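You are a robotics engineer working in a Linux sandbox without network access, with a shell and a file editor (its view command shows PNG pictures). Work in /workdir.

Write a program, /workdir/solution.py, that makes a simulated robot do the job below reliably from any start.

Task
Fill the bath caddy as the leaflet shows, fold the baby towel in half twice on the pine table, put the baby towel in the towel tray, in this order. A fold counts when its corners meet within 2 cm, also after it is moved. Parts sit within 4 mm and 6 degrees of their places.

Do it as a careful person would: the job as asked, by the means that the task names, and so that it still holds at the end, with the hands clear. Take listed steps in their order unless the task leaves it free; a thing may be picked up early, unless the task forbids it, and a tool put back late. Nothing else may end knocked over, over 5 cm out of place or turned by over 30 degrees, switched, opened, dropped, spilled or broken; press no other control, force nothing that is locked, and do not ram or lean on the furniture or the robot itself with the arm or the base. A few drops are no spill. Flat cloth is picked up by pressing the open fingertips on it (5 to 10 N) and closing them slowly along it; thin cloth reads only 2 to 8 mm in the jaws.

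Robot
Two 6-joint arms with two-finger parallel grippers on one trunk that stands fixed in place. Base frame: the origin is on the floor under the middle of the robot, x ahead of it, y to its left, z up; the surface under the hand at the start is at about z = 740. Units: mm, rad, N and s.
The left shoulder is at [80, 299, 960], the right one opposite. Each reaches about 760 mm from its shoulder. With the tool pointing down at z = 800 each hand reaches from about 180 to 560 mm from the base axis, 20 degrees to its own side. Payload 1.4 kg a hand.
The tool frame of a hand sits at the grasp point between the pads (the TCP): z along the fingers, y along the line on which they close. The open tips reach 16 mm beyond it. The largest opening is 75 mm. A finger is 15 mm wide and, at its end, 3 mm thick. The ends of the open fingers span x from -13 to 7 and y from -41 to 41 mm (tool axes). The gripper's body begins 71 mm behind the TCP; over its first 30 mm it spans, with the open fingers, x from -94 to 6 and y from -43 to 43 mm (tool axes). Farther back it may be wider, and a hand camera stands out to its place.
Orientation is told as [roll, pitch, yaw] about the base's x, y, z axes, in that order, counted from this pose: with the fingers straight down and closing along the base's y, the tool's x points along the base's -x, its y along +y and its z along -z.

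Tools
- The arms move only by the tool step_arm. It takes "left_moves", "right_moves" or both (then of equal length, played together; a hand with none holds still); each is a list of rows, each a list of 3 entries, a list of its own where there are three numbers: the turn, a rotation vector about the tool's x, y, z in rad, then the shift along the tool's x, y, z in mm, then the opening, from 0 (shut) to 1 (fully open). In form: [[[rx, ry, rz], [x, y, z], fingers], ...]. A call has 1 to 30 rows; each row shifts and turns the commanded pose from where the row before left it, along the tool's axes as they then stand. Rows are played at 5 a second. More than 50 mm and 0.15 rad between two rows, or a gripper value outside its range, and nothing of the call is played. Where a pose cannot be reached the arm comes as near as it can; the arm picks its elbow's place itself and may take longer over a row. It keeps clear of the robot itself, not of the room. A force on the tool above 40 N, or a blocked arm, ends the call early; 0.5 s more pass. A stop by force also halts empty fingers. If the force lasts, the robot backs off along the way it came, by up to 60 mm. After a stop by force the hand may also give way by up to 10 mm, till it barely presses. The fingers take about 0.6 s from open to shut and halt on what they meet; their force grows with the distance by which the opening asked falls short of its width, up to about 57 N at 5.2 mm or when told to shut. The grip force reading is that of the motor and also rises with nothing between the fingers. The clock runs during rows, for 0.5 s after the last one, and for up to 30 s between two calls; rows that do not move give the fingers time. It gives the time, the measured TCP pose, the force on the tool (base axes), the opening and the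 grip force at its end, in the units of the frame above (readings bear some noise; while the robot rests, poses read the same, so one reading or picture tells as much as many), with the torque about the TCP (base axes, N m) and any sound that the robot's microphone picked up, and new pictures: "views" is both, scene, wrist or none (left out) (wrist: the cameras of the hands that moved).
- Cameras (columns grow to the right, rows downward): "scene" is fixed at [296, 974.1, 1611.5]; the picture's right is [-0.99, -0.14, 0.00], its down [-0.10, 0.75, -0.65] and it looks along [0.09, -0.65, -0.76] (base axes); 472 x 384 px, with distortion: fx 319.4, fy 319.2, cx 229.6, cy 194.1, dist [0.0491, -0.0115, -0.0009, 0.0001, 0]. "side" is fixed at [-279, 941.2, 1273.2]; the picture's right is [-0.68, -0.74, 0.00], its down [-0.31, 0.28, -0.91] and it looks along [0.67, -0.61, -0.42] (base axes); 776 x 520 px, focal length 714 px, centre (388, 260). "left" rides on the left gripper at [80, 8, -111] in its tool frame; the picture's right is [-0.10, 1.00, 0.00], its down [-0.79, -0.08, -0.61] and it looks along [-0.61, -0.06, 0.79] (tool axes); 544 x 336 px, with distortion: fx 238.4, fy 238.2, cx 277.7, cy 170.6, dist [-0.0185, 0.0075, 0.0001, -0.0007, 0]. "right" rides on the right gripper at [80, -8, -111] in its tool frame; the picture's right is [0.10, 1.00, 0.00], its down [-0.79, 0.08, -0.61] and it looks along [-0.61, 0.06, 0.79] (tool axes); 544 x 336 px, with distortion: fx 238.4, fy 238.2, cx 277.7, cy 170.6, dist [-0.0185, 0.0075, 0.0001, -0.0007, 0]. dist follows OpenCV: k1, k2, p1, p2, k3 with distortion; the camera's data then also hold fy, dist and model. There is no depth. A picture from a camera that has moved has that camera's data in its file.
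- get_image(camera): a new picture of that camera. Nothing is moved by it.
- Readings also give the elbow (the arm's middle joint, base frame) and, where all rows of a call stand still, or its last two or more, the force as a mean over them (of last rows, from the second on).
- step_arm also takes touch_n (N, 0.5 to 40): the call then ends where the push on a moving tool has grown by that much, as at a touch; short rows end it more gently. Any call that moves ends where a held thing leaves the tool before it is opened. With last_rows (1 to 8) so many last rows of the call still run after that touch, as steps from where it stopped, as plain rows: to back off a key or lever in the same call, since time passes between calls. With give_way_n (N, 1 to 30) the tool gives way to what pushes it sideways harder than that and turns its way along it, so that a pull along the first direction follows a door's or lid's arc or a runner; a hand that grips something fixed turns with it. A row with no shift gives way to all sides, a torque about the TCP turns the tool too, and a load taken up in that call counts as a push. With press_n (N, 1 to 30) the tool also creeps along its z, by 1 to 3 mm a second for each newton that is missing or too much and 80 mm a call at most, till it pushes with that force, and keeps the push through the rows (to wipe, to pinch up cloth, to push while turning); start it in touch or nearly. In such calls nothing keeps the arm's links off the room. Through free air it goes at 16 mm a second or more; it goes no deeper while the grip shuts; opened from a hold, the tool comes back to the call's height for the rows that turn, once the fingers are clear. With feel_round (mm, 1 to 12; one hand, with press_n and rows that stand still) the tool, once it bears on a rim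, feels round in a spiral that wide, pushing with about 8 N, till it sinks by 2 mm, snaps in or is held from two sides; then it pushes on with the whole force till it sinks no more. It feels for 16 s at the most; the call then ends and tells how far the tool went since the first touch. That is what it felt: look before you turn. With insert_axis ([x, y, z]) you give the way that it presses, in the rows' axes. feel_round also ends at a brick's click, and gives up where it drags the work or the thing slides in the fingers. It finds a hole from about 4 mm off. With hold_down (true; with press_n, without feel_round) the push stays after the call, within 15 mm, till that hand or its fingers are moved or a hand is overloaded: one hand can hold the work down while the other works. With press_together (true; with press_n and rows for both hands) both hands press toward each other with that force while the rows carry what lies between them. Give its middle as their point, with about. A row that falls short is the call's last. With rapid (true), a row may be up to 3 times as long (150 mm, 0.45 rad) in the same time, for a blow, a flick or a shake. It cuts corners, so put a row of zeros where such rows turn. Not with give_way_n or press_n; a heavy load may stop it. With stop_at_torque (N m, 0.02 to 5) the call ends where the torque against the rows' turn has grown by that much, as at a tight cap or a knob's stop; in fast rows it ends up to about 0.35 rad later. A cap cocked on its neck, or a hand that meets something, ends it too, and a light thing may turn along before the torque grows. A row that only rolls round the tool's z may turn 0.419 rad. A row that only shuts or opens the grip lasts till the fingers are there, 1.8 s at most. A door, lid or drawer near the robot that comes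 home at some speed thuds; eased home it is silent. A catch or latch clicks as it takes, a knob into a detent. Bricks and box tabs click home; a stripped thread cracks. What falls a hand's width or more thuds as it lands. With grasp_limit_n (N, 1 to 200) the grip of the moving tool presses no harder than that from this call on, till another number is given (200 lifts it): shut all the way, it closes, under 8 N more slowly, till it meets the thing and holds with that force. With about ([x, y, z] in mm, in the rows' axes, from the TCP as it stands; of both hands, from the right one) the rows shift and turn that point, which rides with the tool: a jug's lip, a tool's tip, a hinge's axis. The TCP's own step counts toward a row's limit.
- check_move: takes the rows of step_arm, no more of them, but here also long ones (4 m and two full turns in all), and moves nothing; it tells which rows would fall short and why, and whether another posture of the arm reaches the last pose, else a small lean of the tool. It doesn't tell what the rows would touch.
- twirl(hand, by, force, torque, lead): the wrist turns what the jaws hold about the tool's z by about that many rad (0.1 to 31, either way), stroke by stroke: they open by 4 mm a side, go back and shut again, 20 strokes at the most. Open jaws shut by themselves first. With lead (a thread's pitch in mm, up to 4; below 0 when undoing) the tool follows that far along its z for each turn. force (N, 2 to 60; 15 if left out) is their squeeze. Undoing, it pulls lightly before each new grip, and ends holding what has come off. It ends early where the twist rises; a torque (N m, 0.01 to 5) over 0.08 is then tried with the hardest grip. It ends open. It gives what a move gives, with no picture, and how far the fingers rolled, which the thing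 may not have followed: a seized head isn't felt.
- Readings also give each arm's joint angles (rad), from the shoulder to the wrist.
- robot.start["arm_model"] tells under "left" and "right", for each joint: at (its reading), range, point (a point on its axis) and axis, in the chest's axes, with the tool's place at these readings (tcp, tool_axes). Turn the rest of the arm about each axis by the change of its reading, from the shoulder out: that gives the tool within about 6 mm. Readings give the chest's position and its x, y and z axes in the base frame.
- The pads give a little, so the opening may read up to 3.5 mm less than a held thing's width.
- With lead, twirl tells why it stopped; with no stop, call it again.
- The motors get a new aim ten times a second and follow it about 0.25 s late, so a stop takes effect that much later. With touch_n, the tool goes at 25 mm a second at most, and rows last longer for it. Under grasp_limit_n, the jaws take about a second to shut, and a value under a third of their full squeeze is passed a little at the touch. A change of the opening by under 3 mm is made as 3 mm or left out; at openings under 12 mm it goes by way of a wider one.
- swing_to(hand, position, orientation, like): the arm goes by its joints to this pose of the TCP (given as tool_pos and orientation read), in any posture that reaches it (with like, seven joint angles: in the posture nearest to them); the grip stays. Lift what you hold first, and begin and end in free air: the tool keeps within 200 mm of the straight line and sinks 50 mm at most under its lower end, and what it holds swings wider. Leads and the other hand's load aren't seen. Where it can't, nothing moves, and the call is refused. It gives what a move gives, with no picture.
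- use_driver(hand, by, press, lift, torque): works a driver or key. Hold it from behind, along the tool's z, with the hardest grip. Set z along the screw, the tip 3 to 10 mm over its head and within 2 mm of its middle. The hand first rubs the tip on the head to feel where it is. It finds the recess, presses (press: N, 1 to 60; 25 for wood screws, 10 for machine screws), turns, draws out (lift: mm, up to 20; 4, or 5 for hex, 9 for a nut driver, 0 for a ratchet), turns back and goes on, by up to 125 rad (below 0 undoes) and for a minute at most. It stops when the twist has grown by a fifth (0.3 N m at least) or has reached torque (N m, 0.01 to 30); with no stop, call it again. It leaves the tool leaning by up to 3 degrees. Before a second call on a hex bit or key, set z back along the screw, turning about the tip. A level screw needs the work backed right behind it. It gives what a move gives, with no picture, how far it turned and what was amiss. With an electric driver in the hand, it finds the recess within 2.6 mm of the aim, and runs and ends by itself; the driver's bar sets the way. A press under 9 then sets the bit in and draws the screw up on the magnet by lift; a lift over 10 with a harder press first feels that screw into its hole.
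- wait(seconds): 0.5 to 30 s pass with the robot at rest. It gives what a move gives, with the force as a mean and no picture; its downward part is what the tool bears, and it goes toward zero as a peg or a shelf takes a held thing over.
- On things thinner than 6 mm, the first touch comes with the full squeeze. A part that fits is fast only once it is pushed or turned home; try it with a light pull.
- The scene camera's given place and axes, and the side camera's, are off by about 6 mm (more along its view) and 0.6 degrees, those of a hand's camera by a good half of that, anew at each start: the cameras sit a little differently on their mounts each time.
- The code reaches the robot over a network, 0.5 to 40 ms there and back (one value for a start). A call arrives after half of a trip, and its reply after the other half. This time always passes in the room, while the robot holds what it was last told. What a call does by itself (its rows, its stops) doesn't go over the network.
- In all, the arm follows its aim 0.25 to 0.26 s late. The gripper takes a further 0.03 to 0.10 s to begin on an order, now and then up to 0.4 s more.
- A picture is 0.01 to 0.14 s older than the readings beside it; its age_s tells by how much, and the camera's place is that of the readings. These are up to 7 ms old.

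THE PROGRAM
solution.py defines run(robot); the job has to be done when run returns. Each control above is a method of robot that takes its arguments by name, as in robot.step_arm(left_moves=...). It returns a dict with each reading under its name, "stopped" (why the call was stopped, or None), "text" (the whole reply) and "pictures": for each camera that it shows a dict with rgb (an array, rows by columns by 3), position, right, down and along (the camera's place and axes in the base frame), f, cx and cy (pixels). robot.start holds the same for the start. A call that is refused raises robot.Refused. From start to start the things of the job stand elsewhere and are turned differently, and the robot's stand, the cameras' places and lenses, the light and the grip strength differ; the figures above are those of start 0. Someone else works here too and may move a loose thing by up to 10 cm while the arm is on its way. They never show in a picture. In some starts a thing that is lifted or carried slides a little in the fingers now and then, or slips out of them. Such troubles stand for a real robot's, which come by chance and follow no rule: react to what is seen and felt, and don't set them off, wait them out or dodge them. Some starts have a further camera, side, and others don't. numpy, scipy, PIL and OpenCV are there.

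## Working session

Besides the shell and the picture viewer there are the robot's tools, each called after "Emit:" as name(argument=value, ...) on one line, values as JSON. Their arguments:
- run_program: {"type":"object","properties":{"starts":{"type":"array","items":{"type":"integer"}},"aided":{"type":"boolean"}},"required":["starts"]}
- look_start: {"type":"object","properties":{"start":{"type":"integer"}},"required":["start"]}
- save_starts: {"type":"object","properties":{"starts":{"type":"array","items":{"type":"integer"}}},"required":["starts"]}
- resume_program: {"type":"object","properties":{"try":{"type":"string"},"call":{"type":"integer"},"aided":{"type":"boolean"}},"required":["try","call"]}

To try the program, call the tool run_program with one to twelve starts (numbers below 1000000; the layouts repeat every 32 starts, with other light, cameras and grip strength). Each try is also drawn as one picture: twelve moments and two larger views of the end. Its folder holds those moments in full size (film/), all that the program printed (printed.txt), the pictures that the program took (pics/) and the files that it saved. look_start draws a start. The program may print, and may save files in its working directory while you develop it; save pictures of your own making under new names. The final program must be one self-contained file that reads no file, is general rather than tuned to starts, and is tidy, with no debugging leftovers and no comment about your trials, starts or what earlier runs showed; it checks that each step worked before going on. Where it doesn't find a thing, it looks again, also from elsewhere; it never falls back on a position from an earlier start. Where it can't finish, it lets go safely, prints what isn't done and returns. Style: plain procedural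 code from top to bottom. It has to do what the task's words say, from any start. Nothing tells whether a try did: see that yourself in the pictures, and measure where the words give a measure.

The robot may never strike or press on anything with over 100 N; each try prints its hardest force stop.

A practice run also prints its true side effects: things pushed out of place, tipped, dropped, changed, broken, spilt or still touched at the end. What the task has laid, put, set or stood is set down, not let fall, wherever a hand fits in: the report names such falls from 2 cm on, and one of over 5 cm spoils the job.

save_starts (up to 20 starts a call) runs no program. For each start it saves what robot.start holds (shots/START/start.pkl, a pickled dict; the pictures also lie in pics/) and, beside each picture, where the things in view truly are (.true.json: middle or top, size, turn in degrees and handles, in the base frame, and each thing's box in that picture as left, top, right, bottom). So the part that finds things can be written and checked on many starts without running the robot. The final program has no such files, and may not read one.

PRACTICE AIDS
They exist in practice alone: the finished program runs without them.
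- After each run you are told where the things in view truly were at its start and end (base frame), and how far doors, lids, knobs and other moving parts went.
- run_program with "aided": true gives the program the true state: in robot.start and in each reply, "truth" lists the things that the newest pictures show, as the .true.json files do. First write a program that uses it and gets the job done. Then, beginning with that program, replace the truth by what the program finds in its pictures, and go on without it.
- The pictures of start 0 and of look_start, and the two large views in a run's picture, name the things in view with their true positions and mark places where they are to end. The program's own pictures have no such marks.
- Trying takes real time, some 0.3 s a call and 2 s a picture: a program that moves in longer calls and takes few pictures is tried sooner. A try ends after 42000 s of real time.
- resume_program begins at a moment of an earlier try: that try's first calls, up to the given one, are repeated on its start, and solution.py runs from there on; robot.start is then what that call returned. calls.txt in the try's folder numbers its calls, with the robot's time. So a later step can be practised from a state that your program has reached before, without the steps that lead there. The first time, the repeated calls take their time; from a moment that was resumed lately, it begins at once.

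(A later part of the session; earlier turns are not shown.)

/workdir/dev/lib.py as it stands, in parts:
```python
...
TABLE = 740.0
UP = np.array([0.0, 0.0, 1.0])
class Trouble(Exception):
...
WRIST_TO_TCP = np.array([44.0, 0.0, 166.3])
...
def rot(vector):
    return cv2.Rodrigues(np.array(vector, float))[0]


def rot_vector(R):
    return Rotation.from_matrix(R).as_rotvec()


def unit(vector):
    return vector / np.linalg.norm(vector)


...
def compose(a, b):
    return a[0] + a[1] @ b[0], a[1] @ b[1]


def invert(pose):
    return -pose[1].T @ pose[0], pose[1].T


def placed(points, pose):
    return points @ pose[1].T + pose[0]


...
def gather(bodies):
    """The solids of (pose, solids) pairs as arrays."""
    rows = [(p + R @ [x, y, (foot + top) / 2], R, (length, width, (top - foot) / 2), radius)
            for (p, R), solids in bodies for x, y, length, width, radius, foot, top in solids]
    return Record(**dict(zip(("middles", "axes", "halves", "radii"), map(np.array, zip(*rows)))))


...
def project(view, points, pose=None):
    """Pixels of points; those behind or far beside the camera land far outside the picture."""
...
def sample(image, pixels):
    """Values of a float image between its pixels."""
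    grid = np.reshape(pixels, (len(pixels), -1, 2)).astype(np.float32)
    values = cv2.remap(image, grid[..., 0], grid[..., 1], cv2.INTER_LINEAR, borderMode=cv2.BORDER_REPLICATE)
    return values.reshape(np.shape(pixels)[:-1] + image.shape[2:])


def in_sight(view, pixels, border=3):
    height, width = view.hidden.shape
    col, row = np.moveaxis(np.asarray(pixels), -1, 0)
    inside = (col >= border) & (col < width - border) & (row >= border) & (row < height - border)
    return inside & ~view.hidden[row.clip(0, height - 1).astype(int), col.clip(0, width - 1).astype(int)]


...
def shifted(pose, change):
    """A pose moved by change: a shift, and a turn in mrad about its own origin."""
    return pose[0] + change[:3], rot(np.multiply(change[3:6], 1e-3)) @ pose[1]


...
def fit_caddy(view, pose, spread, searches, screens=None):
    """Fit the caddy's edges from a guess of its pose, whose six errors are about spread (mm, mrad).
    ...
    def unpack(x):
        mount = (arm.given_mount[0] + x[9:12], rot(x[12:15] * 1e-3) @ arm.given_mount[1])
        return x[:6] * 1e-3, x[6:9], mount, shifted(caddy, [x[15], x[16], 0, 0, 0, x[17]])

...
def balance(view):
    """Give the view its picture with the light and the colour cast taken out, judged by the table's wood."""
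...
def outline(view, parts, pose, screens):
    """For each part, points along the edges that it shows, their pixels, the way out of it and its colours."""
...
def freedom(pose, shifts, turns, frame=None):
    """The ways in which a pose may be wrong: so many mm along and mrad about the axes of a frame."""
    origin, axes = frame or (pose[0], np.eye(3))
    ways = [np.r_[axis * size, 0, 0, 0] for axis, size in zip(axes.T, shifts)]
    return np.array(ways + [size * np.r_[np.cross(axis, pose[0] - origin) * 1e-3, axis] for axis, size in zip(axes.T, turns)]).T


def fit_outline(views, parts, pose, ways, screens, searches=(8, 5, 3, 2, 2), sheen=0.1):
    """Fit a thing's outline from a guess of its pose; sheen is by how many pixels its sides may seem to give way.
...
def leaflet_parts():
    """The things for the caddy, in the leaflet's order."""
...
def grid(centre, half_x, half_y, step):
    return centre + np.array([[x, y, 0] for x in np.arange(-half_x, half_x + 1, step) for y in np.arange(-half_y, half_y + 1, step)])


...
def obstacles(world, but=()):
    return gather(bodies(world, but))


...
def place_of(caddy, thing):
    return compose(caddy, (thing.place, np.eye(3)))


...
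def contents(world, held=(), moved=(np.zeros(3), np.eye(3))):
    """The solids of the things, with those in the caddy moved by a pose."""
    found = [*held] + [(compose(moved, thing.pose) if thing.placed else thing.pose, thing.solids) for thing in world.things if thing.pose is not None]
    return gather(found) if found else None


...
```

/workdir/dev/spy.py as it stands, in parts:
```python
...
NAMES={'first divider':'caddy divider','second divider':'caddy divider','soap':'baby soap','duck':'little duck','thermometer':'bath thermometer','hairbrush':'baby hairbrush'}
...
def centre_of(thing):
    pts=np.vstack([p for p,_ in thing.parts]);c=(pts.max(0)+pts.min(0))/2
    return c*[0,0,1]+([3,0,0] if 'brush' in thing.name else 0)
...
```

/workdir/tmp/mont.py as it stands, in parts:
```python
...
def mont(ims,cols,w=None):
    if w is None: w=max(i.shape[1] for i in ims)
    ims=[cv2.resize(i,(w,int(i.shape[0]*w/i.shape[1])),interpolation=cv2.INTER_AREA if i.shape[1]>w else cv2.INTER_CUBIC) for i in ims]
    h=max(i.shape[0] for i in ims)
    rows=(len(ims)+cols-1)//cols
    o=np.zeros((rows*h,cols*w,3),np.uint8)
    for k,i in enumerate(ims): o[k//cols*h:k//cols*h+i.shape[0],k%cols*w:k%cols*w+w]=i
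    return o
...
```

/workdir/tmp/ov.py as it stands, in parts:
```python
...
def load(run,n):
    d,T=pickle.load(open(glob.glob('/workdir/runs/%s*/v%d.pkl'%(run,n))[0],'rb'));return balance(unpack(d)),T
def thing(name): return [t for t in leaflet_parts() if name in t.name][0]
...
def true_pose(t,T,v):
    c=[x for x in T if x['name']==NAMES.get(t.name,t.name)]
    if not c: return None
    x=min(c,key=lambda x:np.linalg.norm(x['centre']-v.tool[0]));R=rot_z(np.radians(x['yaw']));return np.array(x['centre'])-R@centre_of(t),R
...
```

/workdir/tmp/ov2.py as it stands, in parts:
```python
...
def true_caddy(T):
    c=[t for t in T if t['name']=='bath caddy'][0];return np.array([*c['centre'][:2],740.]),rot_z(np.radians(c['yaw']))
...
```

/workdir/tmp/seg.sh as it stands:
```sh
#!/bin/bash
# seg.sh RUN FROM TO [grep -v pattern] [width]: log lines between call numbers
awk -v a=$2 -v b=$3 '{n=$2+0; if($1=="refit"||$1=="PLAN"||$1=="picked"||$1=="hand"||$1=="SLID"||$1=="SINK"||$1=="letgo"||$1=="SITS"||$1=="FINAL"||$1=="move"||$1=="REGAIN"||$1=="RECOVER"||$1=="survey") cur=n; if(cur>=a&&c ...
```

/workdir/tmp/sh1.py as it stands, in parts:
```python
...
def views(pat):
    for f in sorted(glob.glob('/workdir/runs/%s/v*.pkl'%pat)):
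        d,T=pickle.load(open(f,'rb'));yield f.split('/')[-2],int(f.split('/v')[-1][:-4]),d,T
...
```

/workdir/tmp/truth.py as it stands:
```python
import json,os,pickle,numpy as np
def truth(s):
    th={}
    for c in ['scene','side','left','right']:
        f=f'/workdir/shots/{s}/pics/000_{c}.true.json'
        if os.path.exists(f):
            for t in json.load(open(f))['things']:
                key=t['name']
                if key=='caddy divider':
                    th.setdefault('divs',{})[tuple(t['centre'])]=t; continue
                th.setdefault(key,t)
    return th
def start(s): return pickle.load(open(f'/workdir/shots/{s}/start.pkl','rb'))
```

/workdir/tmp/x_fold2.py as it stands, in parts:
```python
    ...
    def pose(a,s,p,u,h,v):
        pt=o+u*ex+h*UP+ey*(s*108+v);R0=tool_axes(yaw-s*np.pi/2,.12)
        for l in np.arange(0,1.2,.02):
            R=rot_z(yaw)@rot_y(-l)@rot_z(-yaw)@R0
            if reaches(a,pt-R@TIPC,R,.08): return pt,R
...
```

```bash
cd /workdir/tmp && cat > c2.py <<'E'
from sh1 import *
import collections
R=collections.defaultdict(list)
for pat in ('050_*','049_*'):
  for k,(run,n,d,T) in enumerate(views(pat)):
    if n>330 or n<20 or d['tool'][0][1]<0: continue
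    v=unpack(d);soft=cv2.GaussianBlur(v.rgb.astype(np.float32),(0,0),.8)/255
    h,s,val=cv2.split(cv2.cvtColor(soft,cv2.COLOR_RGB2HSV))
    pts=grid(np.array([450,450,TABLE]),250,400,12);px=project(v,pts);ok=in_sight(v,px);c=sample(soft,px[ok]);hs=cv2.cvtColor(c[None],cv2.COLOR_RGB2HSV)[0]
    w=c[(hs[:,0]>15)&(hs[:,0]<55)&(hs[:,1]>.25)&(hs[:,1]<.7)];un=w[w.max(1)<.96]
    if len(un)<30: continue
    hi=un[un.max(1)>np.percentile(un.max(1),50)];lo=un[un.max(1)<np.percentile(un.max(1),20)]
    row=[*np.median(hi/hi[:,:1],0)[1:],*np.median(lo/lo[:,:1],0)[1:],np.percentile(w[:,2],70),1-len(un)/len(w)]
    try: cad=true_caddy(T)
    except IndexError: continue
    top=placed(np.array([[x,y,40] for x in(-73,-17,39,95) for y in(20,40,60)]+[[116,y,40] for y in(-10,0,10)],float),cad);px=project(v,top);ok=in_sight(v,px)
    if ok.sum()<6: continue
    c=sample(soft,px[ok]);row+=[*np.median(c/c[:,:1],0)[1:],np.median(c[:,0])]
    R[run].append(row)
for r in R: a=np.array(R[r]);print(r,len(a),np.median(a,0),a.std(0)[[0,1,4,6,7]])
E
python3 c2.py
```

```text
050_start10 53 [0.79 0.55 0.78 0.53 0.56 0.52 1.   1.   1.  ] [0.02 0.02 0.08 0.02 0.03]
050_start11 61 [0.81 0.52 0.79 0.5  0.41 0.   0.96 0.87 0.94] [0.   0.01 0.03 0.01 0.02]
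050_start12 53 [0.83 0.58 0.82 0.56 0.44 0.   0.99 0.96 0.87] [0.   0.01 0.03 0.   0.01]
050_start23 47 [0.82 0.51 0.88 0.65 0.54 0.4  0.98 0.87 0.96] [0.03 0.02 0.02 0.04 0.04]
050_start35 44 [0.89 0.64 0.87 0.61 0.51 0.   1.07 1.09 0.8 ] [0.02 0.03 0.04 0.02 0.03]
050_start6 37 [0.81 0.55 0.8  0.54 0.47 0.   0.96 0.92 0.9 ] [0.03 0.03 0.04 0.03 0.04]
050_start8 48 [0.8  0.57 0.79 0.56 0.5  0.   0.97 0.93 0.98] [0.01 0.02 0.05 0.03 0.04]
050_start9 56 [0.86 0.61 0.85 0.59 0.48 0.   1.01 0.99 0.9 ] [0.01 0.02 0.03 0.01 0.02]
049_start10 48 [0.79 0.55 0.78 0.54 0.56 0.5  1.   1.   1.  ] [0.02 0.03 0.08 0.02 0.03]
049_start34 48 [0.85 0.56 0.84 0.56 0.37 0.   1.01 0.93 0.78] [0.01 0.02 0.02 0.01 0.02]
049_start35 47 [0.89 0.64 0.87 0.62 0.5  0.   1.07 1.09 0.79] [0.02 0.02 0.04 0.02 0.03]
```

```bash
cd /workdir && for a in "050_start12 745 830" "050_start11 692 770" "050_start10 332 420" "050_start8 607 690"; do echo "# $a"; tmp/seg.sh $a "^ caddy\|^ move\|^ SITS\|^==" 125 | awk '!/hand/ || ++h<4' | head -22; done
```

```text
# 050_start12 745 830
PLAN 745 shampoo bottle final c3 (1, 4) l0.9 [444.7 834.5 744.7]
 refit 748 shampoo bottle True s0.72 n109 e2,9,2 t0/0
 refit 751 shampoo bottle True s0.78 n162 e-2,6,4 t0/0
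 refit 755 shampoo bottle True s0.59 n184 e-0,8,3 t0/0
 picked 762 True w 34.7 ['s0.74 n79'] [0.7 2.1 -0.7]
 hand 765 ['s0.81 n80'] e2,8,3 t2/2 d [0.2 0.1 0.] [-0.6 0.9 0.8] w 34.7
 hand 769 ['s0.78 n82'] e6,-4,-1 t0/1 d [0.3 -0. 0.2] [1.2 -3. -1.5] w 34.7
 hand 772 ['s0.67 n81', 's0.71 n81'] e6,-4,-1 t1/0 d [-0. -0.5 -0.1] [1.7 1.4 -2.1] w 34.7
 SINK 782 h 29.5 miss [-0.6 0.2 1.8] at [3.3 -0.2] end [4.3 -0.9]
 AIM [-0.8 0.6 1.] 1
 SINK 796 h 31.3 miss [-0.4 -0.2 -0.6] at [2.3 0.5] end [3.6 -1.1]
 AIM [-0.8 0.5 0.9] 2
 SINK 806 h 31.3 miss [0. 0.5 -0.7] at [1.4 -0.2] end [3.1 -1.6]
 AIM [-0.4 0.4 0.6] 3
 SINK 814 h 31.4 miss [0.4 0.7 0.1] at [2.2 0.4] end [3.4 -0.9]
 AIM [-0.4 0.4 0.6] 4
 SINK 822 h 30.8 miss [0.5 0.8 -0.6] at [2.5 -0.2] end [3.5 -1.1]
 AIM [-0.4 0.3 0.6] 5
# 050_start11 692 770
PLAN 692 shampoo bottle final c3 (0, 2) l0.8 [601.6 665.6 739.3]
 refit 695 shampoo bottle True s0.80 n118 e-1,5,1 t0/0
 refit 698 shampoo bottle True s0.77 n142 e-0,6,1 t0/0
 refit 704 shampoo bottle True s0.74 n177 e3,5,3 t0/0
 picked 711 True w 34.6 ['s0.89 n95'] [3.6 2.2 -3.3]
 hand 714 ['s0.94 n94'] e18,1,5 t1/2 d [-0.2 0. 0.1] [1.2 -2.8 -1.3] w 34.6
 hand 717 ['s0.83 n94'] e12,4,2 t2/2 d [-0.2 0. -0.1] [1.6 1.6 -2.1] w 34.6
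 hand 720 ['s0.81 n95'] e8,5,-2 t1/1 d [0.3 -0.2 0.3] [-1. -4. 1.1] w 34.6
 SINK 730 h 33.3 miss [-0.4 0.9 0.6] at [-1. -0.8] end [0.6 -1.1]
 AIM [-0.4 -0.3 0.2] 1
 SINK 742 h 37.0 miss [-0.6 0.7 -0.2] at [1.5 -0.7] end [1.5 -0.4]
 AIM [-0.2 -0.1 -0.3] 2
 SINK 751 h 38.0 miss [0.6 0.6 0.8] at [0.1 -0.6] end [2.2 -0.4]
 AIM [2.2 2. -2.2] 3
 SINK 761 h 38.0 miss [0.1 0.5 -0.3] at [0.8 -0.2] end [1. 0.3]
 AIM [2.7 2.1 -2.5] 4
 SINK 767 h 38.6 miss [0.3 0.2 0.6] at [-0.3 -0.2] end [0.6 0.2]
 AIM [-0.6 -0.8 0.2] 5
# 050_start10 332 420
PLAN 332 bath foam bottle final c3 (1, 1) l1.1 [644.9 637.2 743.3]
 refit 336 bath foam bottle True s0.62 n70 e6,4,2 t0/0
 refit 339 bath foam bottle True s0.59 n165 e7,5,3 t0/0
 refit 343 bath foam bottle True s0.56 n193 e6,3,4 t0/0
 picked 350 True w 38.1 ['s0.78 n90'] [0.4 -0.8 -0.6]
 hand 353 ['s0.76 n89'] e6,4,3 t2/2 d [0. -0.1 -0.2] [1.4 3.1 -2.] w 38.1
 hand 356 ['s0.70 n91', 's0.70 n91'] e7,2,1 t2/0 d [2.2 0.3 0.3] [-1.9 1.1 4.] w 37.7
 SLID 359 ['s0.46 n89', 's0.72 n91'] e7,3,1 t2/0 d [2. 0.2 1.4] [-1.3 -4.7 2.5] w 37.7
 hand 365 ['s0.64 n91', 's0.66 n91'] e7,3,1 t0/1 d [0.1 0.3 -0.1] [-1.6 1.7 4.] w 37.7
 SINK 375 h 34.3 miss [1. 2.5 2.] at [-0.3 -2.2] end [1.7 -1.2]
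 AIM [0.2 0.1 -0.2] 1
 SINK 383 h 34.5 miss [-0.2 0. -1.2] at [0.2 0.5] end [1.9 1.4]
 AIM [1.3 0.2 -0.5] 2
 SINK 390 h 34.1 miss [-0. 0.4 0.6] at [0.8 -0.2] end [2.8 0.4]
 AIM [2. 0.3 -0.7] 3
 SINK 399 h 34.7 miss [0.6 -0. -0.8] at [0.6 0.5] end [2.1 1.3]
 AIM [-1.4 -0.2 0.] 4
 SINK 408 h 31.5 miss [0.5 0.5 -0.6] at [1.4 0.2] end [2.6 0.4]
 AIM [-1.1 -0.1 -0.] 5
 SINK 419 h 26.4 miss [-0.5 0.7 -0.1] at [2.2 -0.3] end [2.6 -0.4]
# 050_start8 607 690
PLAN 607 shampoo bottle final c4 (1, 2) l1.1 [634.9 684.7 739.]
 refit 610 shampoo bottle True s0.86 n62 e6,9,3 t0/0
 refit 613 shampoo bottle True s0.62 n163 e7,9,5 t0/0
 refit 617 shampoo bottle True s0.37 n192 e7,9,5 t0/0
 picked 624 True w 33.7 ['s0.63 n85'] [0.7 1.5 -1.]
 hand 627 ['s0.74 n85', 's0.74 n85'] e10,8,4 t2/2 d [0.1 0.1 -0.2] [-1.4 3.5 3.] w 33.7
 hand 630 ['s0.74 n85', 's0.75 n85'] e13,-0,2 t1/0 d [0.1 0.1 -0.2] [-1.2 3.3 2.4] w 33.7
 hand 633 ['s0.61 n83', 's0.61 n83'] e12,1,2 t0/0 d [-0. 0.2 -0.] [-0.8 0.3 1.6] w 33.7
 SINK 642 h 34.1 miss [-0.3 0.5 -1.2] at [1.4 -0.2] end [4.2 0.2]
 AIM [0.6 -0.1 -0.2] 1
 SINK 660 h 34.6 miss [-0.2 0.9 0.2] at [1.6 -0.7] end [3.3 0.]
 AIM [1. -0.1 -0.4] 2
 SINK 676 h 34.1 miss [0.7 0.2 1.] at [0.6 -0.] end [2. 0.9]
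 AIM [1.8 -0.3 -0.6] 3
 SINK 687 h 33.8 miss [-0.2 -0.9 -0.] at [0.2 0.6] end [1.7 1.]
 AIM [2.4 -0.2 -0.7] 4
```

```bash
cd /workdir/tmp && cat > h1.py <<'E'
from ov2 import *
ims=[]
for a in sys.argv[1:]:
    run,n,name=a.split(':');run='050_start'+run if len(run)<3 else run;t=thing(name)
    ns=sorted(int(f.split('/v')[-1][:-4]) for f in glob.glob('/workdir/runs/%s/v*.pkl'%run));n=max(k for k in ns if k<=int(n))
    v,T=load(run,n);cad=true_caddy(T);p=true_pose(t,T,v);x=[x for x in T if x['name']==NAMES.get(t.name,t.name)][0]
    print(a,n,'true off',p[0]-place_of(cad,t)[0],'tilt',x['tilt'],'q',v.angles)
    c=project(v,p[0])[0]*3;im=cv2.resize(v.rgb[...,::-1],None,fx=3,fy=3,interpolation=cv2.INTER_CUBIC)
    ims.append(cv2.getRectSubPix(im,(540,420),(float(c[0]),float(max(c[1],210)))))
cv2.imwrite('/workdir/tmp/a.png',mont(ims,4,380))
E
python3 h1.py 12:781:sham 11:729:sham 10:374:foam 8:641:sham 12:240:jar 11:290:jar 23:1385:brush 8:2075:brush; cd ..; for a in "050_start12 745 1010" "050_start8 607 930" "050_start10 332 640" "050_start11 692 980"; do tmp/seg.sh $a | grep "SINK\|AIM" | sed 's/.*h \([0-9.-]*\) miss.*end/\1/; s/ AIM/A/; s/\] [0-9]*$/]/' | tr -d '\n' | cut -c1-900; echo; done
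```

```text
12:781:sham 778 true off [-6.45  3.58 39.  ] tilt 1 q [ 0.4   0.24  2.34 -0.09  0.72  0.78]
11:729:sham 726 true off [-4. -5. 41.] tilt 1 q [ 0.07  0.82  1.28  0.29 -0.47 -0.61]
10:374:foam 365 true off [-9.  -2.  35.5] tilt 1 q [ 0.45  0.59  2.04 -0.54  0.16  0.03]
8:641:sham 638 true off [-8.98  0.39 40.  ] tilt 1 q [ 0.34  0.89  1.47 -0.27  0.38  0.2 ]
12:240:jar 239 true off [-0.39  0.   55.  ] tilt 1 q [ 0.24  0.86  1.12  1.11 -0.06 -0.97]
11:290:jar 285 true off [-8.  3. 52.] tilt 1 q [ 0.11  0.86  1.13  0.83 -0.31 -0.97]
23:1385:brush 1385 true off [ 2.    0.   44.11] tilt 4 q [-0.26  0.61  1.38  1.18 -0.04 -0.24]
8:2075:brush 2075 true off [ 4.69 -4.18 42.11] tilt 5 q [0.05 0.66 1.31 0.81 0.12 0.41]
29.5 [4.3 -0.9]A [-0.8 0.6 1.]31.3 [3.6 -1.1]A [-0.8 0.5 0.9]31.3 [3.1 -1.6]A [-0.4 0.4 0.6]31.4 [3.4 -0.9]A [-0.4 0.4 0.6]30.8 [3.5 -1.1]A [-0.4 0.3 0.6]32.9 [4.6 1.]A [-0.4 0.3 0.6]30.4 [3.8 -0.7]A [-0.4 0.3 0.6]31.0 [3.3 -1.8]A [-0.4 0.3 0.6]15.3 [4.9 -2.4]A [-0.4 0.3 0.6]30.9 [3.7 -0.9]A [-0.2 0.1 0.5]30.6 [3.5 -0.8]A [-0.2 0.1 0.5]28.5 [4.9 -1.2]A [-0.2 0.1 0.5]31.0 [3.4 0.1]A [-0. 0.2 0.5]31.2 [4.1 -1.]A [0. 0.2 0.5]28.2 [5.7 -2.5]A [0. 0.2 0.5]31.1 [4.3 -0.1]A [0. 0.2 0.5]30.9 [3.7 -0.7]A [0. 0.2 0.5]30.9 [4.3 -0.9]A [0. 0.2 0.5]31.3 [4.1 -0.6]A [0.1 0.2 0.5]31.6 [3.6 -0.7]A [0.2 0.1 0.4]24.6 [5.3 -1.1]A [0.2 0.2 0.4]32.5 [1.5 -1.9]-1.2 [-0.2 -1.8]

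34.1 [4.2 0.2]A [0.6 -0.1 -0.2]34.6 [3.3 0.]A [1. -0.1 -0.4]34.1 [2. 0.9]A [1.8 -0.3 -0.6]33.8 [1.7 1.]A [2.4 -0.2 -0.7]34.4 [4.2 0.6]A [2.4 -0.2 -0.7]33.8 [2.3 1.]A [2.9 -0.2 -0.8]40.2 [1.3 -0.7]A [1.2 0.3 -0.4]34.2 [2.4 -0.5]A [3. -0.6 -0.8]34.1 [1.7 0.1]A [3.6 -0.7 -1.]33.5 [1.5 0.6]A [-2.5 0.2 0.3]32.7 [3.9 0.9]A [-2.5 0.2 0.3]35.8 [1.2 -0.3]A [0.4 0.4 -0.2]33.8 [2.4 -0.7]A [0.5 0.2 -0.3]39.4 [0.1 0.5]A [0.1 0.3 -0.2]34.1 [1.6 0.1]A [3.2 -0.9 -0.9]33.2 [1.2 -0.2]A [-1.9 -0.5 -0.]34.0 [1.8 0.]A [2.9 -0.9 -0.8]33.3 [1.2 -0.6]A [-0. -1.1 -0.3]34.7 [4.3 -0.3]A [0.1 -1.2 -0.3]34.7 [4.3 1.]A [0.1 -1.2 -0.3]34.2 [1.3 0.5]A [0.3 0.7 -0.2]34.3 [1.4 1.3]-0.3 [-0.2 -0.7]

34.3 [1.7 -1.2]A [0.2 0.1 -0.2]34.5 [1.9 1.4]A [1.3 0.2 -0.5]34.1 [2.8 0.4]A [2. 0.3 -0.7]34.7 [2.1 1.3]A [-1.4 -0.2 0.]31.5 [2.6 0.4]A [-1.1 -0.1 -0.]26.4 [2.6 -0.4]A [-1.1 -0.1 0.]33.1 [1.7 0.3]A [2.7 0.7 -0.9]34.1 [1.8 -0.6]A [-0.9 -0.2 -0.]34.3 [1. 0.3]A [2.6 0.3 -0.8]34.5 [2.2 0.5]A [-0.2 0.3 -0.2]33.3 [2.6 1.5]A [0.2 0.6 -0.2]32.5 [4.3 1.1]A [3.6 0.5 -1.2]34.3 [2.2 0.7]A [0.2 0.6 -0.2]32.4 [3.7 1.4]A [0.2 0.6 -0.2]34.3 [1.8 1.]A [1.2 0.4 -0.5]32.5 [3.8 1.3]A [1.2 0.4 -0.5]34.6 [2.4 0.4]A [4.4 0.8 -1.3]34.0 [2.9 0.8]A [1.6 -0.2 -0.6]34.0 [2.7 1.1]A [4.7 0.6 -1.4]33.9 [4.3 1.6]A [4.7 0.6 -1.4]33.5 [1. -1.]A [4.7 0.6 -1.4]33.8 [2.6 -0.]1.6 [1.1 -0.1]

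33.3 [0.6 -1.1]A [-0.4 -0.3 0.2]37.0 [1.5 -0.4]A [-0.2 -0.1 -0.3]38.0 [2.2 -0.4]A [2.2 2. -2.2]38.0 [1. 0.3]A [2.7 2.1 -2.5]38.6 [0.6 0.2]A [-0.6 -0.8 0.2]28.6 [2.1 0.7]A [1.8 1.3 -2.1]26.3 [2.9 0.9]A [1.8 1.2 -1.8]36.0 [0.8 0.3]A [2.6 2.2 -2.5]36.8 [1.3 -0.3]A [-0.2 -0.7 -0.2]32.1 [1.7 -1.]A [2. 1.1 -1.9]37.4 [1.8 -0.3]A [4.9 4. -3.7]39.6 [1.1 0.2]A [3.6 3.8 -3.2]40.4 [1.5 -0.9]A [-0.2 -1. 0.2]29.1 [2.8 1.4]A [5.7 5. -4.4]36.2 [0.3 0.1]A [0.5 -0.6 -0.3]28.4 [2.1 1.4]A [2.5 1.6 -2.5]27.9 [1.5 0.7]A [4.1 3.4 -3.3]36.6 [1.2 1.5]A [3.8 3.5 -3.1]27.9 [2.6 0.5]A [1. -0.4 -0.8]37.1 [0.8 -0.6]A [2.5 2.2 -2.6]36.0 [1.4 0.9]A [1.5 -0.3 -1.]29.1 [2. 0.8]2.9 [-1.2 1.9]
```

View /workdir/tmp/a.png

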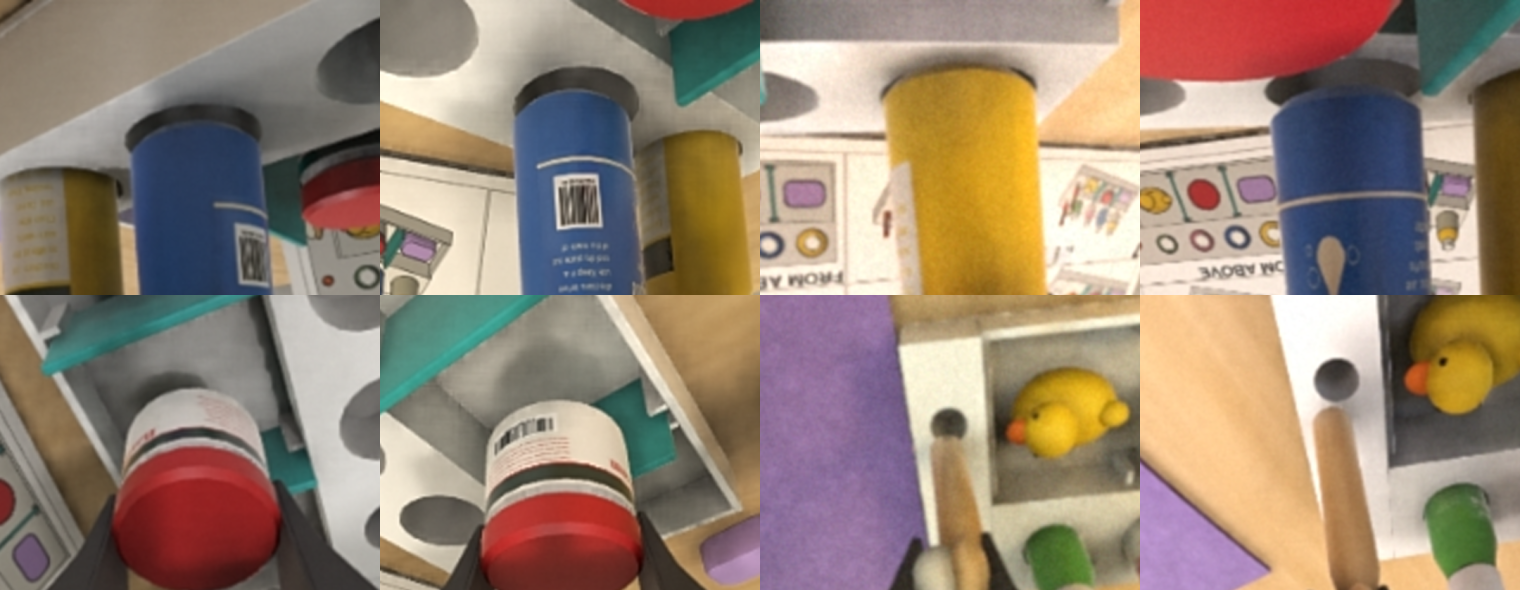

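```bash
cd /workdir/tmp && cat > d1.py <<'E'
from ov2 import *
for a in '12:751:sham 12:755:sham 11:698:sham 11:704:sham 10:339:foam 10:343:foam 8:613:sham 8:617:sham 35:340:sham'.split():
    run,n,name=a.split(':');run='050_start'+run
    ns=sorted(int(f.split('/v')[-1][:-4]) for f in glob.glob('/workdir/runs/%s/v*.pkl'%run));n=max(k for k in ns if k<=int(n))
    v,T=load(run,n);t=thing(name);p=true_pose(t,T,v)
    g=fit_outline([v],t.parts,p,freedom(p,[12,12,5],[30,30,1]),None,(20,12,8,5,3,2,2),sheen=1.)
    q=np.r_[g[0][0][:2],740],np.eye(3)
    f=fit_outline([v],t.parts,q,freedom(q,[7,7,1.5],[5,5,140]),None,(12,8,5,3,2,2))
    h=fit_outline([v],t.parts,g[0],freedom(p,[12,12,5],[30,30,1]),None,(3,2,2),sheen=.1)
    ray=unit(p[0]-v.p);c=np.array([0,0,60.])
    print(a,'el %.0f'%np.degrees(np.arcsin(-ray[2])),'tight %.2f'%f[1],'| loose %.2f'%g[1],g[0][0]-p[0],rot_vector(g[0][1]@p[1].T)[:2]*1e3,'depth vs tight %.1f'%((g[0][0]-f[0][0])@ray),'| nosheen %.2f %.1f'%(h[1],(h[0][0]-f[0][0])@ray))
E
python3 d1.py; cat > d2.py <<'E'
from ov2 import *
import re
ims=[]
for d in sorted(glob.glob('/workdir/runs/050_*')):
    f=sorted(glob.glob(d+'/pics/*_scene.png'),key=lambda f:int(f.split('/')[-1].split('_')[0]))[-1];v=balance(pic(f))
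    w=pickle.load(open(sorted(glob.glob(d+'/state*.pkl'),key=lambda f:int(re.findall(r'state(\d+)',f)[0]))[-1],'rb'))[1]
    th=leaflet_parts()
    for a,b in zip(th,w.things): a.pose,a.placed=b.pose,b.placed
    w.things=th
    fit,sh,n,_=fit_caddy(v,w.caddy,[15,15,10,12,12,30],(6,4,3,2,2,1.5),contents(w))
    v.p,v.R=compose(compose(w.caddy,invert(fit)),(v.p,v.R));o=[]
    im=cv2.resize(v.rgb[...,::-1],None,fx=4,fy=4,interpolation=cv2.INTER_CUBIC)
    for t in th:
        if not t.placed: continue
        p=place_of(w.caddy,t)[0],t.pose[1];q=p[0]+[3,0,0],p[1]
        g=fit_outline([v],t.parts,q,freedom(q,[6,.5,.5],[3,3,3]),obstacles(w,[t]),(3,2,1.5,1.5))
        o.append('%s %.1f(%.1f,%d)'%(t.name.split()[-2][:3] if ' ' in t.name else t.name[:3],(g[0][0]-p[0])[0],g[1],g[2]))
        for pts,px,out,c in outline(v,t.parts,g[0],obstacles(w,[t])):
            for q in px: cv2.circle(im,np.int32((q+.5)*4-.5).tolist(),1,(0,0,0),-1)
    print(d[-7:],'%.2f %d'%(sh,n),' '.join(o));c=project(v,w.caddy[0]+30*UP)[0]*4;ims.append(cv2.getRectSubPix(im,(380,380),(float(c[0]),float(c[1]))))
cv2.imwrite('/workdir/tmp/a.png',mont(ims,4,380))
E
python3 d2.py
```

```text
12:751:sham el 31 tight 0.79 | loose 0.80 [-1.62  5.39  4.27] [ 14.04 -11.57] depth vs tight -0.4 | nosheen 0.79 -0.4
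12:755:sham el 28 tight 0.60 | loose 0.66 [-2.13  4.3   5.51] [-8.15  1.47] depth vs tight -5.1 | nosheen 0.66 -5.3
11:698:sham el 34 tight 0.76 | loose 0.79 [-0.69  5.6   1.82] [17.7  -9.41] depth vs tight -0.8 | nosheen 0.78 -1.1
11:704:sham el 35 tight 0.72 | loose 0.72 [2.79 5.03 3.16] [ 13.12 -11.58] depth vs tight -0.4 | nosheen 0.73 -0.4
10:339:foam el 21 tight 0.59 | loose 0.62 [7.14 4.86 3.27] [  6.67 -12.99] depth vs tight 0.0 | nosheen 0.60 0.6
10:343:foam el 20 tight 0.56 | loose 0.57 [6.1  3.3  4.27] [ 8.13 -5.36] depth vs tight 0.2 | nosheen 0.57 -0.1
8:613:sham el 20 tight 0.62 | loose 0.63 [4.53 6.85 5.81] [1.09 2.59] depth vs tight -3.9 | nosheen 0.63 -3.9
8:617:sham el 20 tight 0.29 | loose 0.48 [6.37 8.01 5.53] [-0.99 -1.74] depth vs tight -10.6 | nosheen 0.46 -11.0
35:340:sham el 47 tight 0.87 | loose 0.88 [2.45 4.17 1.14] [  8.48 -17.14] depth vs tight -1.5 | nosheen 0.88 -2.0
start10 0.88 147 fir 1.0(0.8,17) sec -0.0(0.5,13) soa 1.5(0.9,17) cre 0.8(0.7,22) duc 2.2(0.8,13) foa 0.5(0.8,26) sha 0.1(0.9,21) mil 0.0(0.7,19) oil 0.9(0.7,16) hai -0.4(1.0,24) the 3.0(0.0,0)
start11 0.74 132 fir 5.7(0.8,18) sec 1.6(0.7,12) cre 0.4(0.7,22) foa -0.2(0.8,23) sha -1.6(0.8,21) mil -1.8(0.7,19) oil -0.8(0.7,16) hai 0.4(0.7,22) the 3.0(0.0,0)
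start12 0.89 165 fir 3.0(0.0,0) sec -0.8(0.8,14) soa 3.0(0.0,0) cre -1.0(0.7,20) duc 3.0(0.0,0) foa -1.2(0.9,21) sha -1.0(0.8,18) mil -3.0(0.4,17) oil -0.8(0.7,16) hai 0.6(0.6,21) the 3.0(0.0,0)
start23 0.44 92 fir 3.0(0.0,0) cre -2.0(0.3,28) duc -1.7(0.4,21) foa 6.0(0.1,25) mil 0.8(0.1,19) oil -3.3(0.5,16) hai 0.9(0.7,29) the -0.1(0.9,15)
start35 0.76 133 fir 1.0(0.4,12) sec 2.7(0.9,12) soa 3.0(0.0,0) cre 2.4(0.8,19) duc 1.7(0.7,23) foa -0.3(0.8,23) sha 0.9(0.7,22) mil 1.0(0.8,20) oil -2.2(0.7,18) hai 1.9(0.7,30) the -0.9(0.9,17)
_start6 0.93 167 fir -1.1(0.2,12) sec 0.2(0.7,13) soa -2.0(1.0,12) cre -1.4(0.8,20) duc -1.6(0.9,13) foa 1.0(0.8,20) sha -0.9(0.8,20) mil -0.7(0.7,18) oil -0.3(0.7,16) hai -0.4(0.6,22) the 3.0(0.0,0)
_start8 0.78 130 fir -0.7(0.7,14) sec 3.0(0.0,0) soa 2.3(0.9,18) cre 0.7(0.7,24) duc -2.0(0.8,18) foa 0.3(0.8,20) mil -1.1(0.9,19) oil -0.6(0.9,17) hai 0.2(0.5,21) the 3.0(0.0,0)
_start9 0.96 98 fir 2.2(0.4,14) sec -0.9(0.9,16) soa -0.3(1.0,15) cre 0.5(0.6,26) duc 0.3(0.9,19) foa -2.0(0.8,23) sha -1.1(0.9,21) mil -0.5(0.8,21) oil 0.6(0.8,19) hai -0.4(0.8,25) the 0.4(0.9,12)
```

View /workdir/tmp/a.png

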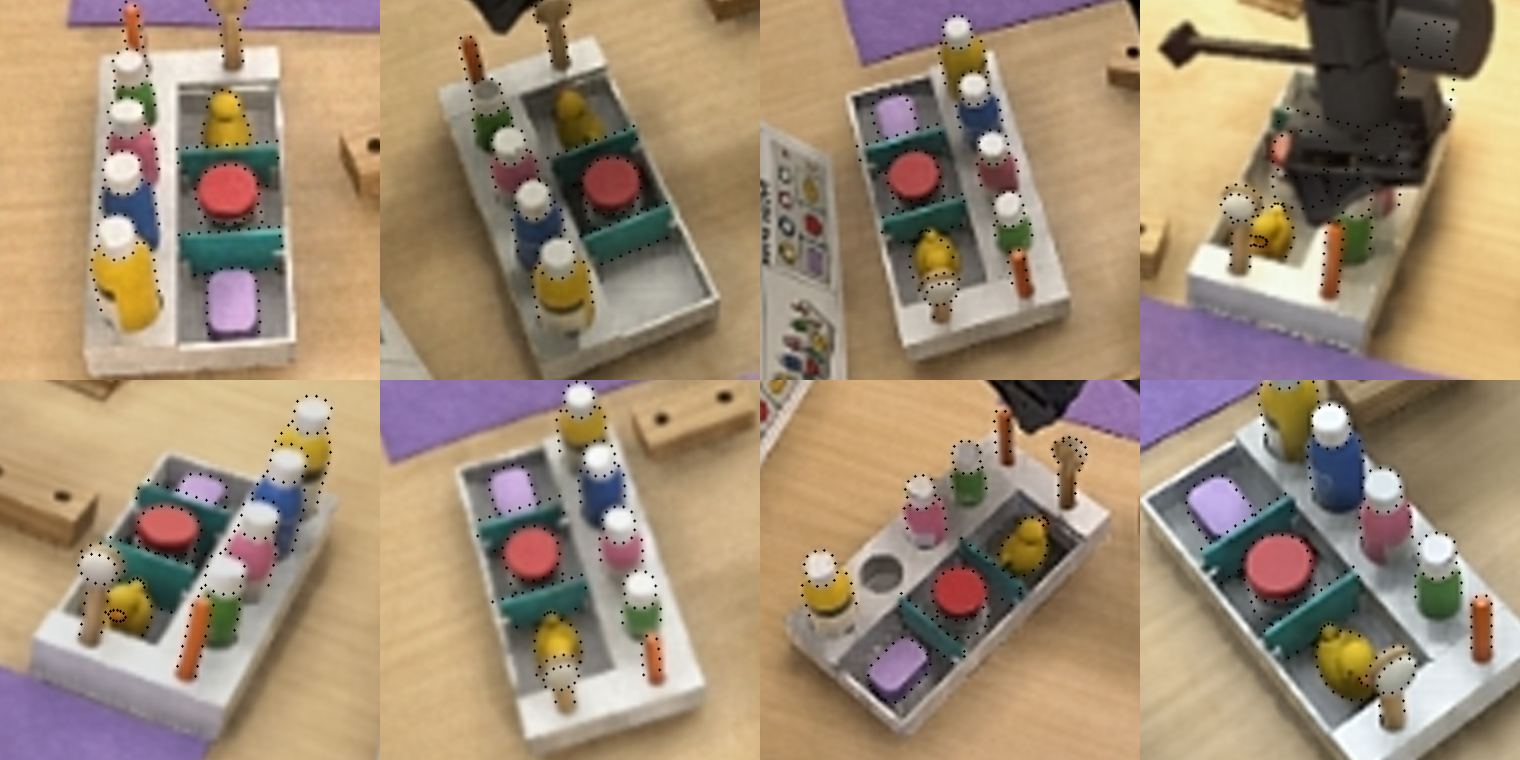

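```bash
cd /workdir/tmp && cat > k1.py <<'E'
from sh1 import *
import re
for run in sys.argv[1:]:
    out=[];TH=leaflet_parts()[2:9];last=None
    for r,n,d,T in views(run):
        if n>1400: continue
        if 28<n<75 and d['tool'][0][1]<0: continue
        key=np.round(d['angles']*25).tolist()
        if key==last: continue
        last=key
        v=balance(unpack(d));rec=dict(n=n,angles=v.angles,p=v.p,R=v.R,tool=v.tool,things=[],caddy=None)
        solids=[(true_pose(t,T,v),t.solids) for t in leaflet_parts() if true_pose(t,T,v) is not None]
        try:
            cad=true_caddy(T);f=fit_caddy(v,cad,[12,12,8,30,30,30],(20,12,8,6,4,2,2),gather(solids) if solids else None)
            if f[1]>.7 and f[2]>90: rec['caddy']=(f[0],f[3],cad)
        except IndexError: pass
        for t in TH:
            x=[x for x in T if x['name']==NAMES.get(t.name,t.name)]
            if not x or x[0]['tilt']>0 or x[0]['foot_top_z'][0]>741: continue
            p=true_pose(t,T,v)
            if np.linalg.norm(p[0]-v.p)>420 or not in_sight(v,project(v,placed(t.points,p)),8).mean()>.95: continue
            f=fit_outline([v],t.parts,p,freedom(p,[12,12,6],[20,20,50]),None,(24,16,12,8,5,3,2,2),sheen=.5)
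            if f[1]>.7: rec['things'].append((t.name,placed(centre_of(t),f[0]),placed(centre_of(t),p)))
        if rec['caddy'] or rec['things']: out.append(rec)
    pickle.dump(out,open('k_%s.pkl'%run,'wb'));print(run,len(out),sum(len(r['things']) for r in out),flush=True)
E
export OMP_NUM_THREADS=1; time (python3 k1.py 050_start10 050_start11 050_start12 050_start23 049_start34 > o1.txt 2>&1 & python3 k1.py 050_start35 050_start6 050_start8 050_start9 > o2.txt 2>&1; wait); cat o1.txt o2.txt; grep -n "right" ../runs/050_start6/calls.txt | head -3; sed -n 1,3p ../runs/050_start6/calls.txt; ls ../runs/050_start6/pics | head -30 | tr '\n' ' '
```

```text
050_start10 74 49
050_start11 145 151
050_start12 143 78
050_start23 187 106
049_start34 91 74
050_start35 68 49
050_start6 77 33
050_start8 95 86
050_start9 110 56
1 3.5 s step_arm
2 6.7 s step_arm
3 7.7 s wait
000_left.json 000_left.png 000_right.json 000_right.png 000_scene.json 000_scene.png 000_side.json 000_side.png 005_left.json 005_left.png 009_left.json 009_left.png 012_left.json 012_left.png 016_left.json 016_left.png 019_left.json 019_left.png 023_left.json 023_left.png 027_left.json 027_left.png 031_left.json 031_left.png 034_left.json 034_left.png 040_right.json 040_right.png 043_right.json 043_right.png 
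real	0m52.286s
user	1m21.648s
sys	0m1.102s
```

```bash
cd /workdir/tmp && cat > k2.py <<'E'
from data import *
import re
from scipy.sparse import lil_matrix
D=[]
for f in sorted(glob.glob('k_0*.pkl')):
    run=f[2:-4];recs=pickle.load(open(f,'rb'));st=sorted(glob.glob('/workdir/runs/%s/state*.pkl'%run),key=lambda f:int(re.findall(r'state(\d+)',f)[0]))[0]
    L=Record(**pickle.load(open(st,'rb'))[0][0]);n0=int(re.findall(r'state(\d+)',st)[0])
    right={int(os.path.basename(g)[:3]) for g in glob.glob('/workdir/runs/%s/pics/0*_right.png'%run)}
    recs=[r for r in recs if r['n'] not in right];keep=[]
    for r in sorted(recs,key=lambda r:r['n']):
        if all(np.abs(r['angles']-k['angles']).max()>.12 for k in keep): keep.append(r)
    cad=[r['caddy'][2] for r in keep if r['caddy']][0]
    C=[(r['angles'],(r['caddy'][0][0]-r['p'])@r['R'],r['R'].T@r['caddy'][0][1],np.linalg.cholesky(np.linalg.inv(np.linalg.inv(r['caddy'][1]+1e-6*np.eye(6))+np.diag(np.square([.5,.5,.4,1.5,1.5,1.5])))).T,r['n']<n0) for r in keep if r['caddy']]
    Tt=[(r['angles'],(a-r['p'])@r['R'],b) for r in keep for _,a,b in r['things']]
    D.append(Record(run=run,L=L,cad=cad,C=C,T=Tt))
def RY(a): c,s,z=np.cos(a),np.sin(a),0*a;return np.stack([c,z,s,z,z+1,z,-s,z,c],-1).reshape(-1,3,3)
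def RZ(a): c,s,z=np.cos(a),np.sin(a),0*a;return np.stack([c,-s,z,s,c,z,z,z,z+1],-1).reshape(-1,3,3)
def RX(a): c,s,z=np.cos(a),np.sin(a),0*a;return np.stack([z+1,z,z,z,c,-s,z,s,c],-1).reshape(-1,3,3)
def ch(q,dl=np.zeros(4)):
    b=RZ(q[:,0]);u=b@RY(q[:,1]);f=u@RY(q[:,2]);h=f@RY(q[:,3]);R=h@RX(q[:,4])@RZ(q[:,5])
    pts=np.cumsum([0*b[:,0],b[:,:,0]*20,u[:,:,2]*(264+dl[0]),f@np.array([-60,0,245+dl[1]]),h[:,:,2]*(74+dl[2]),0*b[:,0]],0)
    ax=np.array([b[:,:,2],b[:,:,1],b[:,:,1],b[:,:,1],h[:,:,0],R[:,:,2]])
    return pts[5]+R@(WRIST_TO_TCP+[0,0,dl[3]]),R,pts,ax
def torque(q):
    p,R,pts,ax=ch(q);m=[(2,(pts[1]+pts[2])/2,1.47),(3,(pts[2]+pts[3])/2,.98),(4,(pts[3]+pts[4])/2,.47),(5,pts[4],.4),(6,pts[5]+R@np.array([5,0,70.]),.9)]
    return np.stack([sum(w*(np.cross(c-pts[j],[0,0,-9.81e-3])*ax[j]).sum(1) for k,c,w in m if k>j) for j in range(6)],1)
def cam(d,q,x,g,mode):
    dq=x[:6]*1e-3+torque(q)*np.r_[0,g[:5]]*1e-3;dl=g[5:9];e=x[18:]
    if 'G' in mode: dq=dq+(q-[.3,.5,1.6,.6,0,0])*e[:6]*1e-3;e=e[6:]
    if 'S' in mode: dq=dq+torque(q)*np.r_[0,e[:5]]*1e-3;e=e[5:]
    if 'L' in mode: dl=dl+e[:4];e=e[4:]
    if 'E' in mode: dq=dq+(np.sin(q)*e[:6]+np.cos(q)*e[6:12])*1e-3;e=e[12:]
    p,R,_,_=ch(q+dq,dl);p=p+[60,300,960]+x[6:9];mR=rot(x[12:15]*1e-3)@d.L.given_mount[1]
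    p,R=p+R@(d.L.given_mount[0]+x[9:12]),R@mR
    if 'B' in mode: M=rot(np.r_[e[:2],0]*1e-3);p,R=(p-[60,300,960])@M.T+[60,300,960],M@R
    return p,R
def parts(d,x,g,mode):
    cp,cR=shifted(d.cad,[x[15],x[16],0,0,0,x[17]])
    p,R=cam(d,np.array([c[0] for c in d.C]),x,g,mode);mp=p+np.einsum('nij,nj->ni',R,np.array([c[1] for c in d.C]))-cp
    mr=Rotation.from_matrix(R@np.array([c[2] for c in d.C])@cR.T).as_rotvec()*1e3;rc=np.einsum('nij,nj->ni',np.array([c[3] for c in d.C]),np.c_[mp,mr])
    p,R=cam(d,np.array([c[0] for c in d.T]),x,g,mode);loc=np.array([c[1] for c in d.T]);ray=np.einsum('nij,nj->ni',R,loc);e=p+ray-np.array([c[2] for c in d.T]);dist=np.linalg.norm(ray,axis=1)[:,None];ray/=dist
    al=(e*ray).sum(1)[:,None];return rc,(e-al*ray)/.8+al*ray/(dist*.012),e,e-al*ray,mp,mr
SIG={'G':[15]*6,'S':[1,1.5,4,4,4],'L':[2]*4,'E':[15]*12,'B':[10]*2}
def solve(mode,gs):
    sig=np.r_[15,25,25,80,50,50,25,25,25,3.5,3.5,3.5,6.5,6.5,6.5,.5,.5,6,[s for k in 'GSLEB' if k in mode for s in SIG[k]]];n=len(sig)
    def res(z): return np.concatenate([np.r_[[*(a.ravel() for a in parts(d,z[9+i*n:9+i*n+n],z[:9],mode)[:2])][0],parts(d,z[9+i*n:9+i*n+n],z[:9],mode)[1].ravel(),z[9+i*n:9+i*n+n]/sig] for i,d in enumerate(D)]+[z[:9]/gs])
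    sizes=[6*len(d.C)+3*len(d.T)+n for d in D];S=lil_matrix((sum(sizes)+9,9+n*len(D)));S[:,:9]=1;k=0
    for i,s in enumerate(sizes): S[k:k+s,9+i*n:9+i*n+n]=1;k+=s
    from scipy.optimize._numdiff import approx_derivative,group_columns
    S=S.tocsr();grp=group_columns(S)
    r=least_squares(res,np.zeros(9+n*len(D)),jac=lambda z:approx_derivative(res,z,abs_step=1e-3,sparsity=(S,grp)).toarray(),loss='soft_l1',f_scale=1.5,max_nfev=14,x_scale='jac');z=r.x
    P=[parts(d,z[9+i*n:9+i*n+n],z[:9],mode) for i,d in enumerate(D)]
    print(mode,'cost %.0f'%r.cost,'g',z[:9],'across p50/90',np.percentile(np.linalg.norm(np.vstack([p[3] for p in P]),axis=1),[50,90,98]),'caddy',np.percentile(np.linalg.norm(np.vstack([p[4] for p in P]),axis=1),[50,90]),flush=True)
    return z[:9],z[9:].reshape(len(D),n),P
if __name__=='__main__':
    print([(len(d.C),len(d.T)) for d in D])
    solve('',np.full(9,1e-3));solve('',np.r_[[10]*5,[1e-3]*4]);g,X,P=solve('',np.r_[[10]*5,[5]*4]);print(X[:,:9])
    for m in 'GSLB': g,X,P=solve(m,np.r_[[10]*5,[1e-3]*4]);print(X[:,18:].std(0),X[:,18:].mean(0))
E
time python3 k2.py
```

```text
[(44, 51), (42, 41), (52, 72), (47, 46), (41, 35), (34, 37), (38, 28), (44, 62), (55, 46)]
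 cost 95165 g [ 0.  0.  0. -0.  0. -0. -0. -0. -0.] across p50/90 [ 2.66  6.28 13.22] caddy [  3.62 231.7 ]
 cost 94633 g [ 0.17  0.13  8.98  1.31 42.89 -0.   -0.   -0.   -0.  ] across p50/90 [ 2.43  5.93 13.1 ] caddy [  3.73 231.01]
 cost 94411 g [ 0.18  0.1   8.31  1.56 41.62 -0.69 -0.5  -0.67 -0.85] across p50/90 [ 2.49  5.89 12.77] caddy [  3.68 230.7 ]
[[ -0.96   7.24   7.12  16.66  41.14 -10.42   3.54  -0.16   3.46]
 [ -0.88  -2.55  -6.94 -15.29  -7.42  32.31  -3.04  -0.35  -0.33]
 [ -7.08   9.02  15.22  39.01 -13.85  24.55   7.23  -1.58   1.81]
 [ -4.89   4.64   3.21   6.67 -12.19 -36.58   2.89   1.03  -0.49]
 [  0.63  -6.83 -10.22 -25.99  -1.39  -8.17  -4.03   0.7   -1.11]
 [  0.59  -3.71  -2.93  -5.87 -13.49 -15.91  -0.57  -0.19   0.77]
 [ -6.29   2.55  -0.78  -3.9   -0.07 -27.56   2.05   2.92  -3.52]
 [  0.16  -3.45  -4.62 -13.64  -3.55   0.37  -1.44   0.33  -1.07]
 [-10.32   4.73   8.61  23.69   4.35  21.6    4.81  -1.04   2.27]]
G cost 88847 g [-0.08  0.19  7.64  1.21 -6.17 -0.    0.    0.    0.  ] across p50/90 [ 1.51  3.34 10.35] caddy [  1.42 223.66]
[3.59 6.62 3.28 7.7  8.05 1.52] [-3.43  6.01 -1.97 -0.66 -2.13  0.44]
S cost 94518 g [ 0.11  0.07  4.39  1.05 35.32 -0.   -0.   -0.   -0.  ] across p50/90 [ 2.55  5.94 13.25] caddy [  3.64 228.36]
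[ 0.14  0.93  7.26 18.5   0.79] [ 0.17  0.09  5.45 -1.61  0.29]
L cost 94020 g [ 0.18  0.11  8.4   1.48 42.99 -0.   -0.   -0.   -0.  ] across p50/90 [ 2.37  5.56 12.42] caddy [  3.55 229.91]
[0.84 0.98 1.74 1.31] [-0.87 -0.54 -0.79 -0.81]
B cost 94501 g [ 0.16  0.15  8.86  2.61 50.89 -0.   -0.   -0.   -0.  ] across p50/90 [ 2.44  6.17 13.36] caddy [  3.78 230.61]
[5.63 2.81] [-1.49 -2.53]
real	3m30.301s
user	3m50.496s
sys	0m0.293s
```

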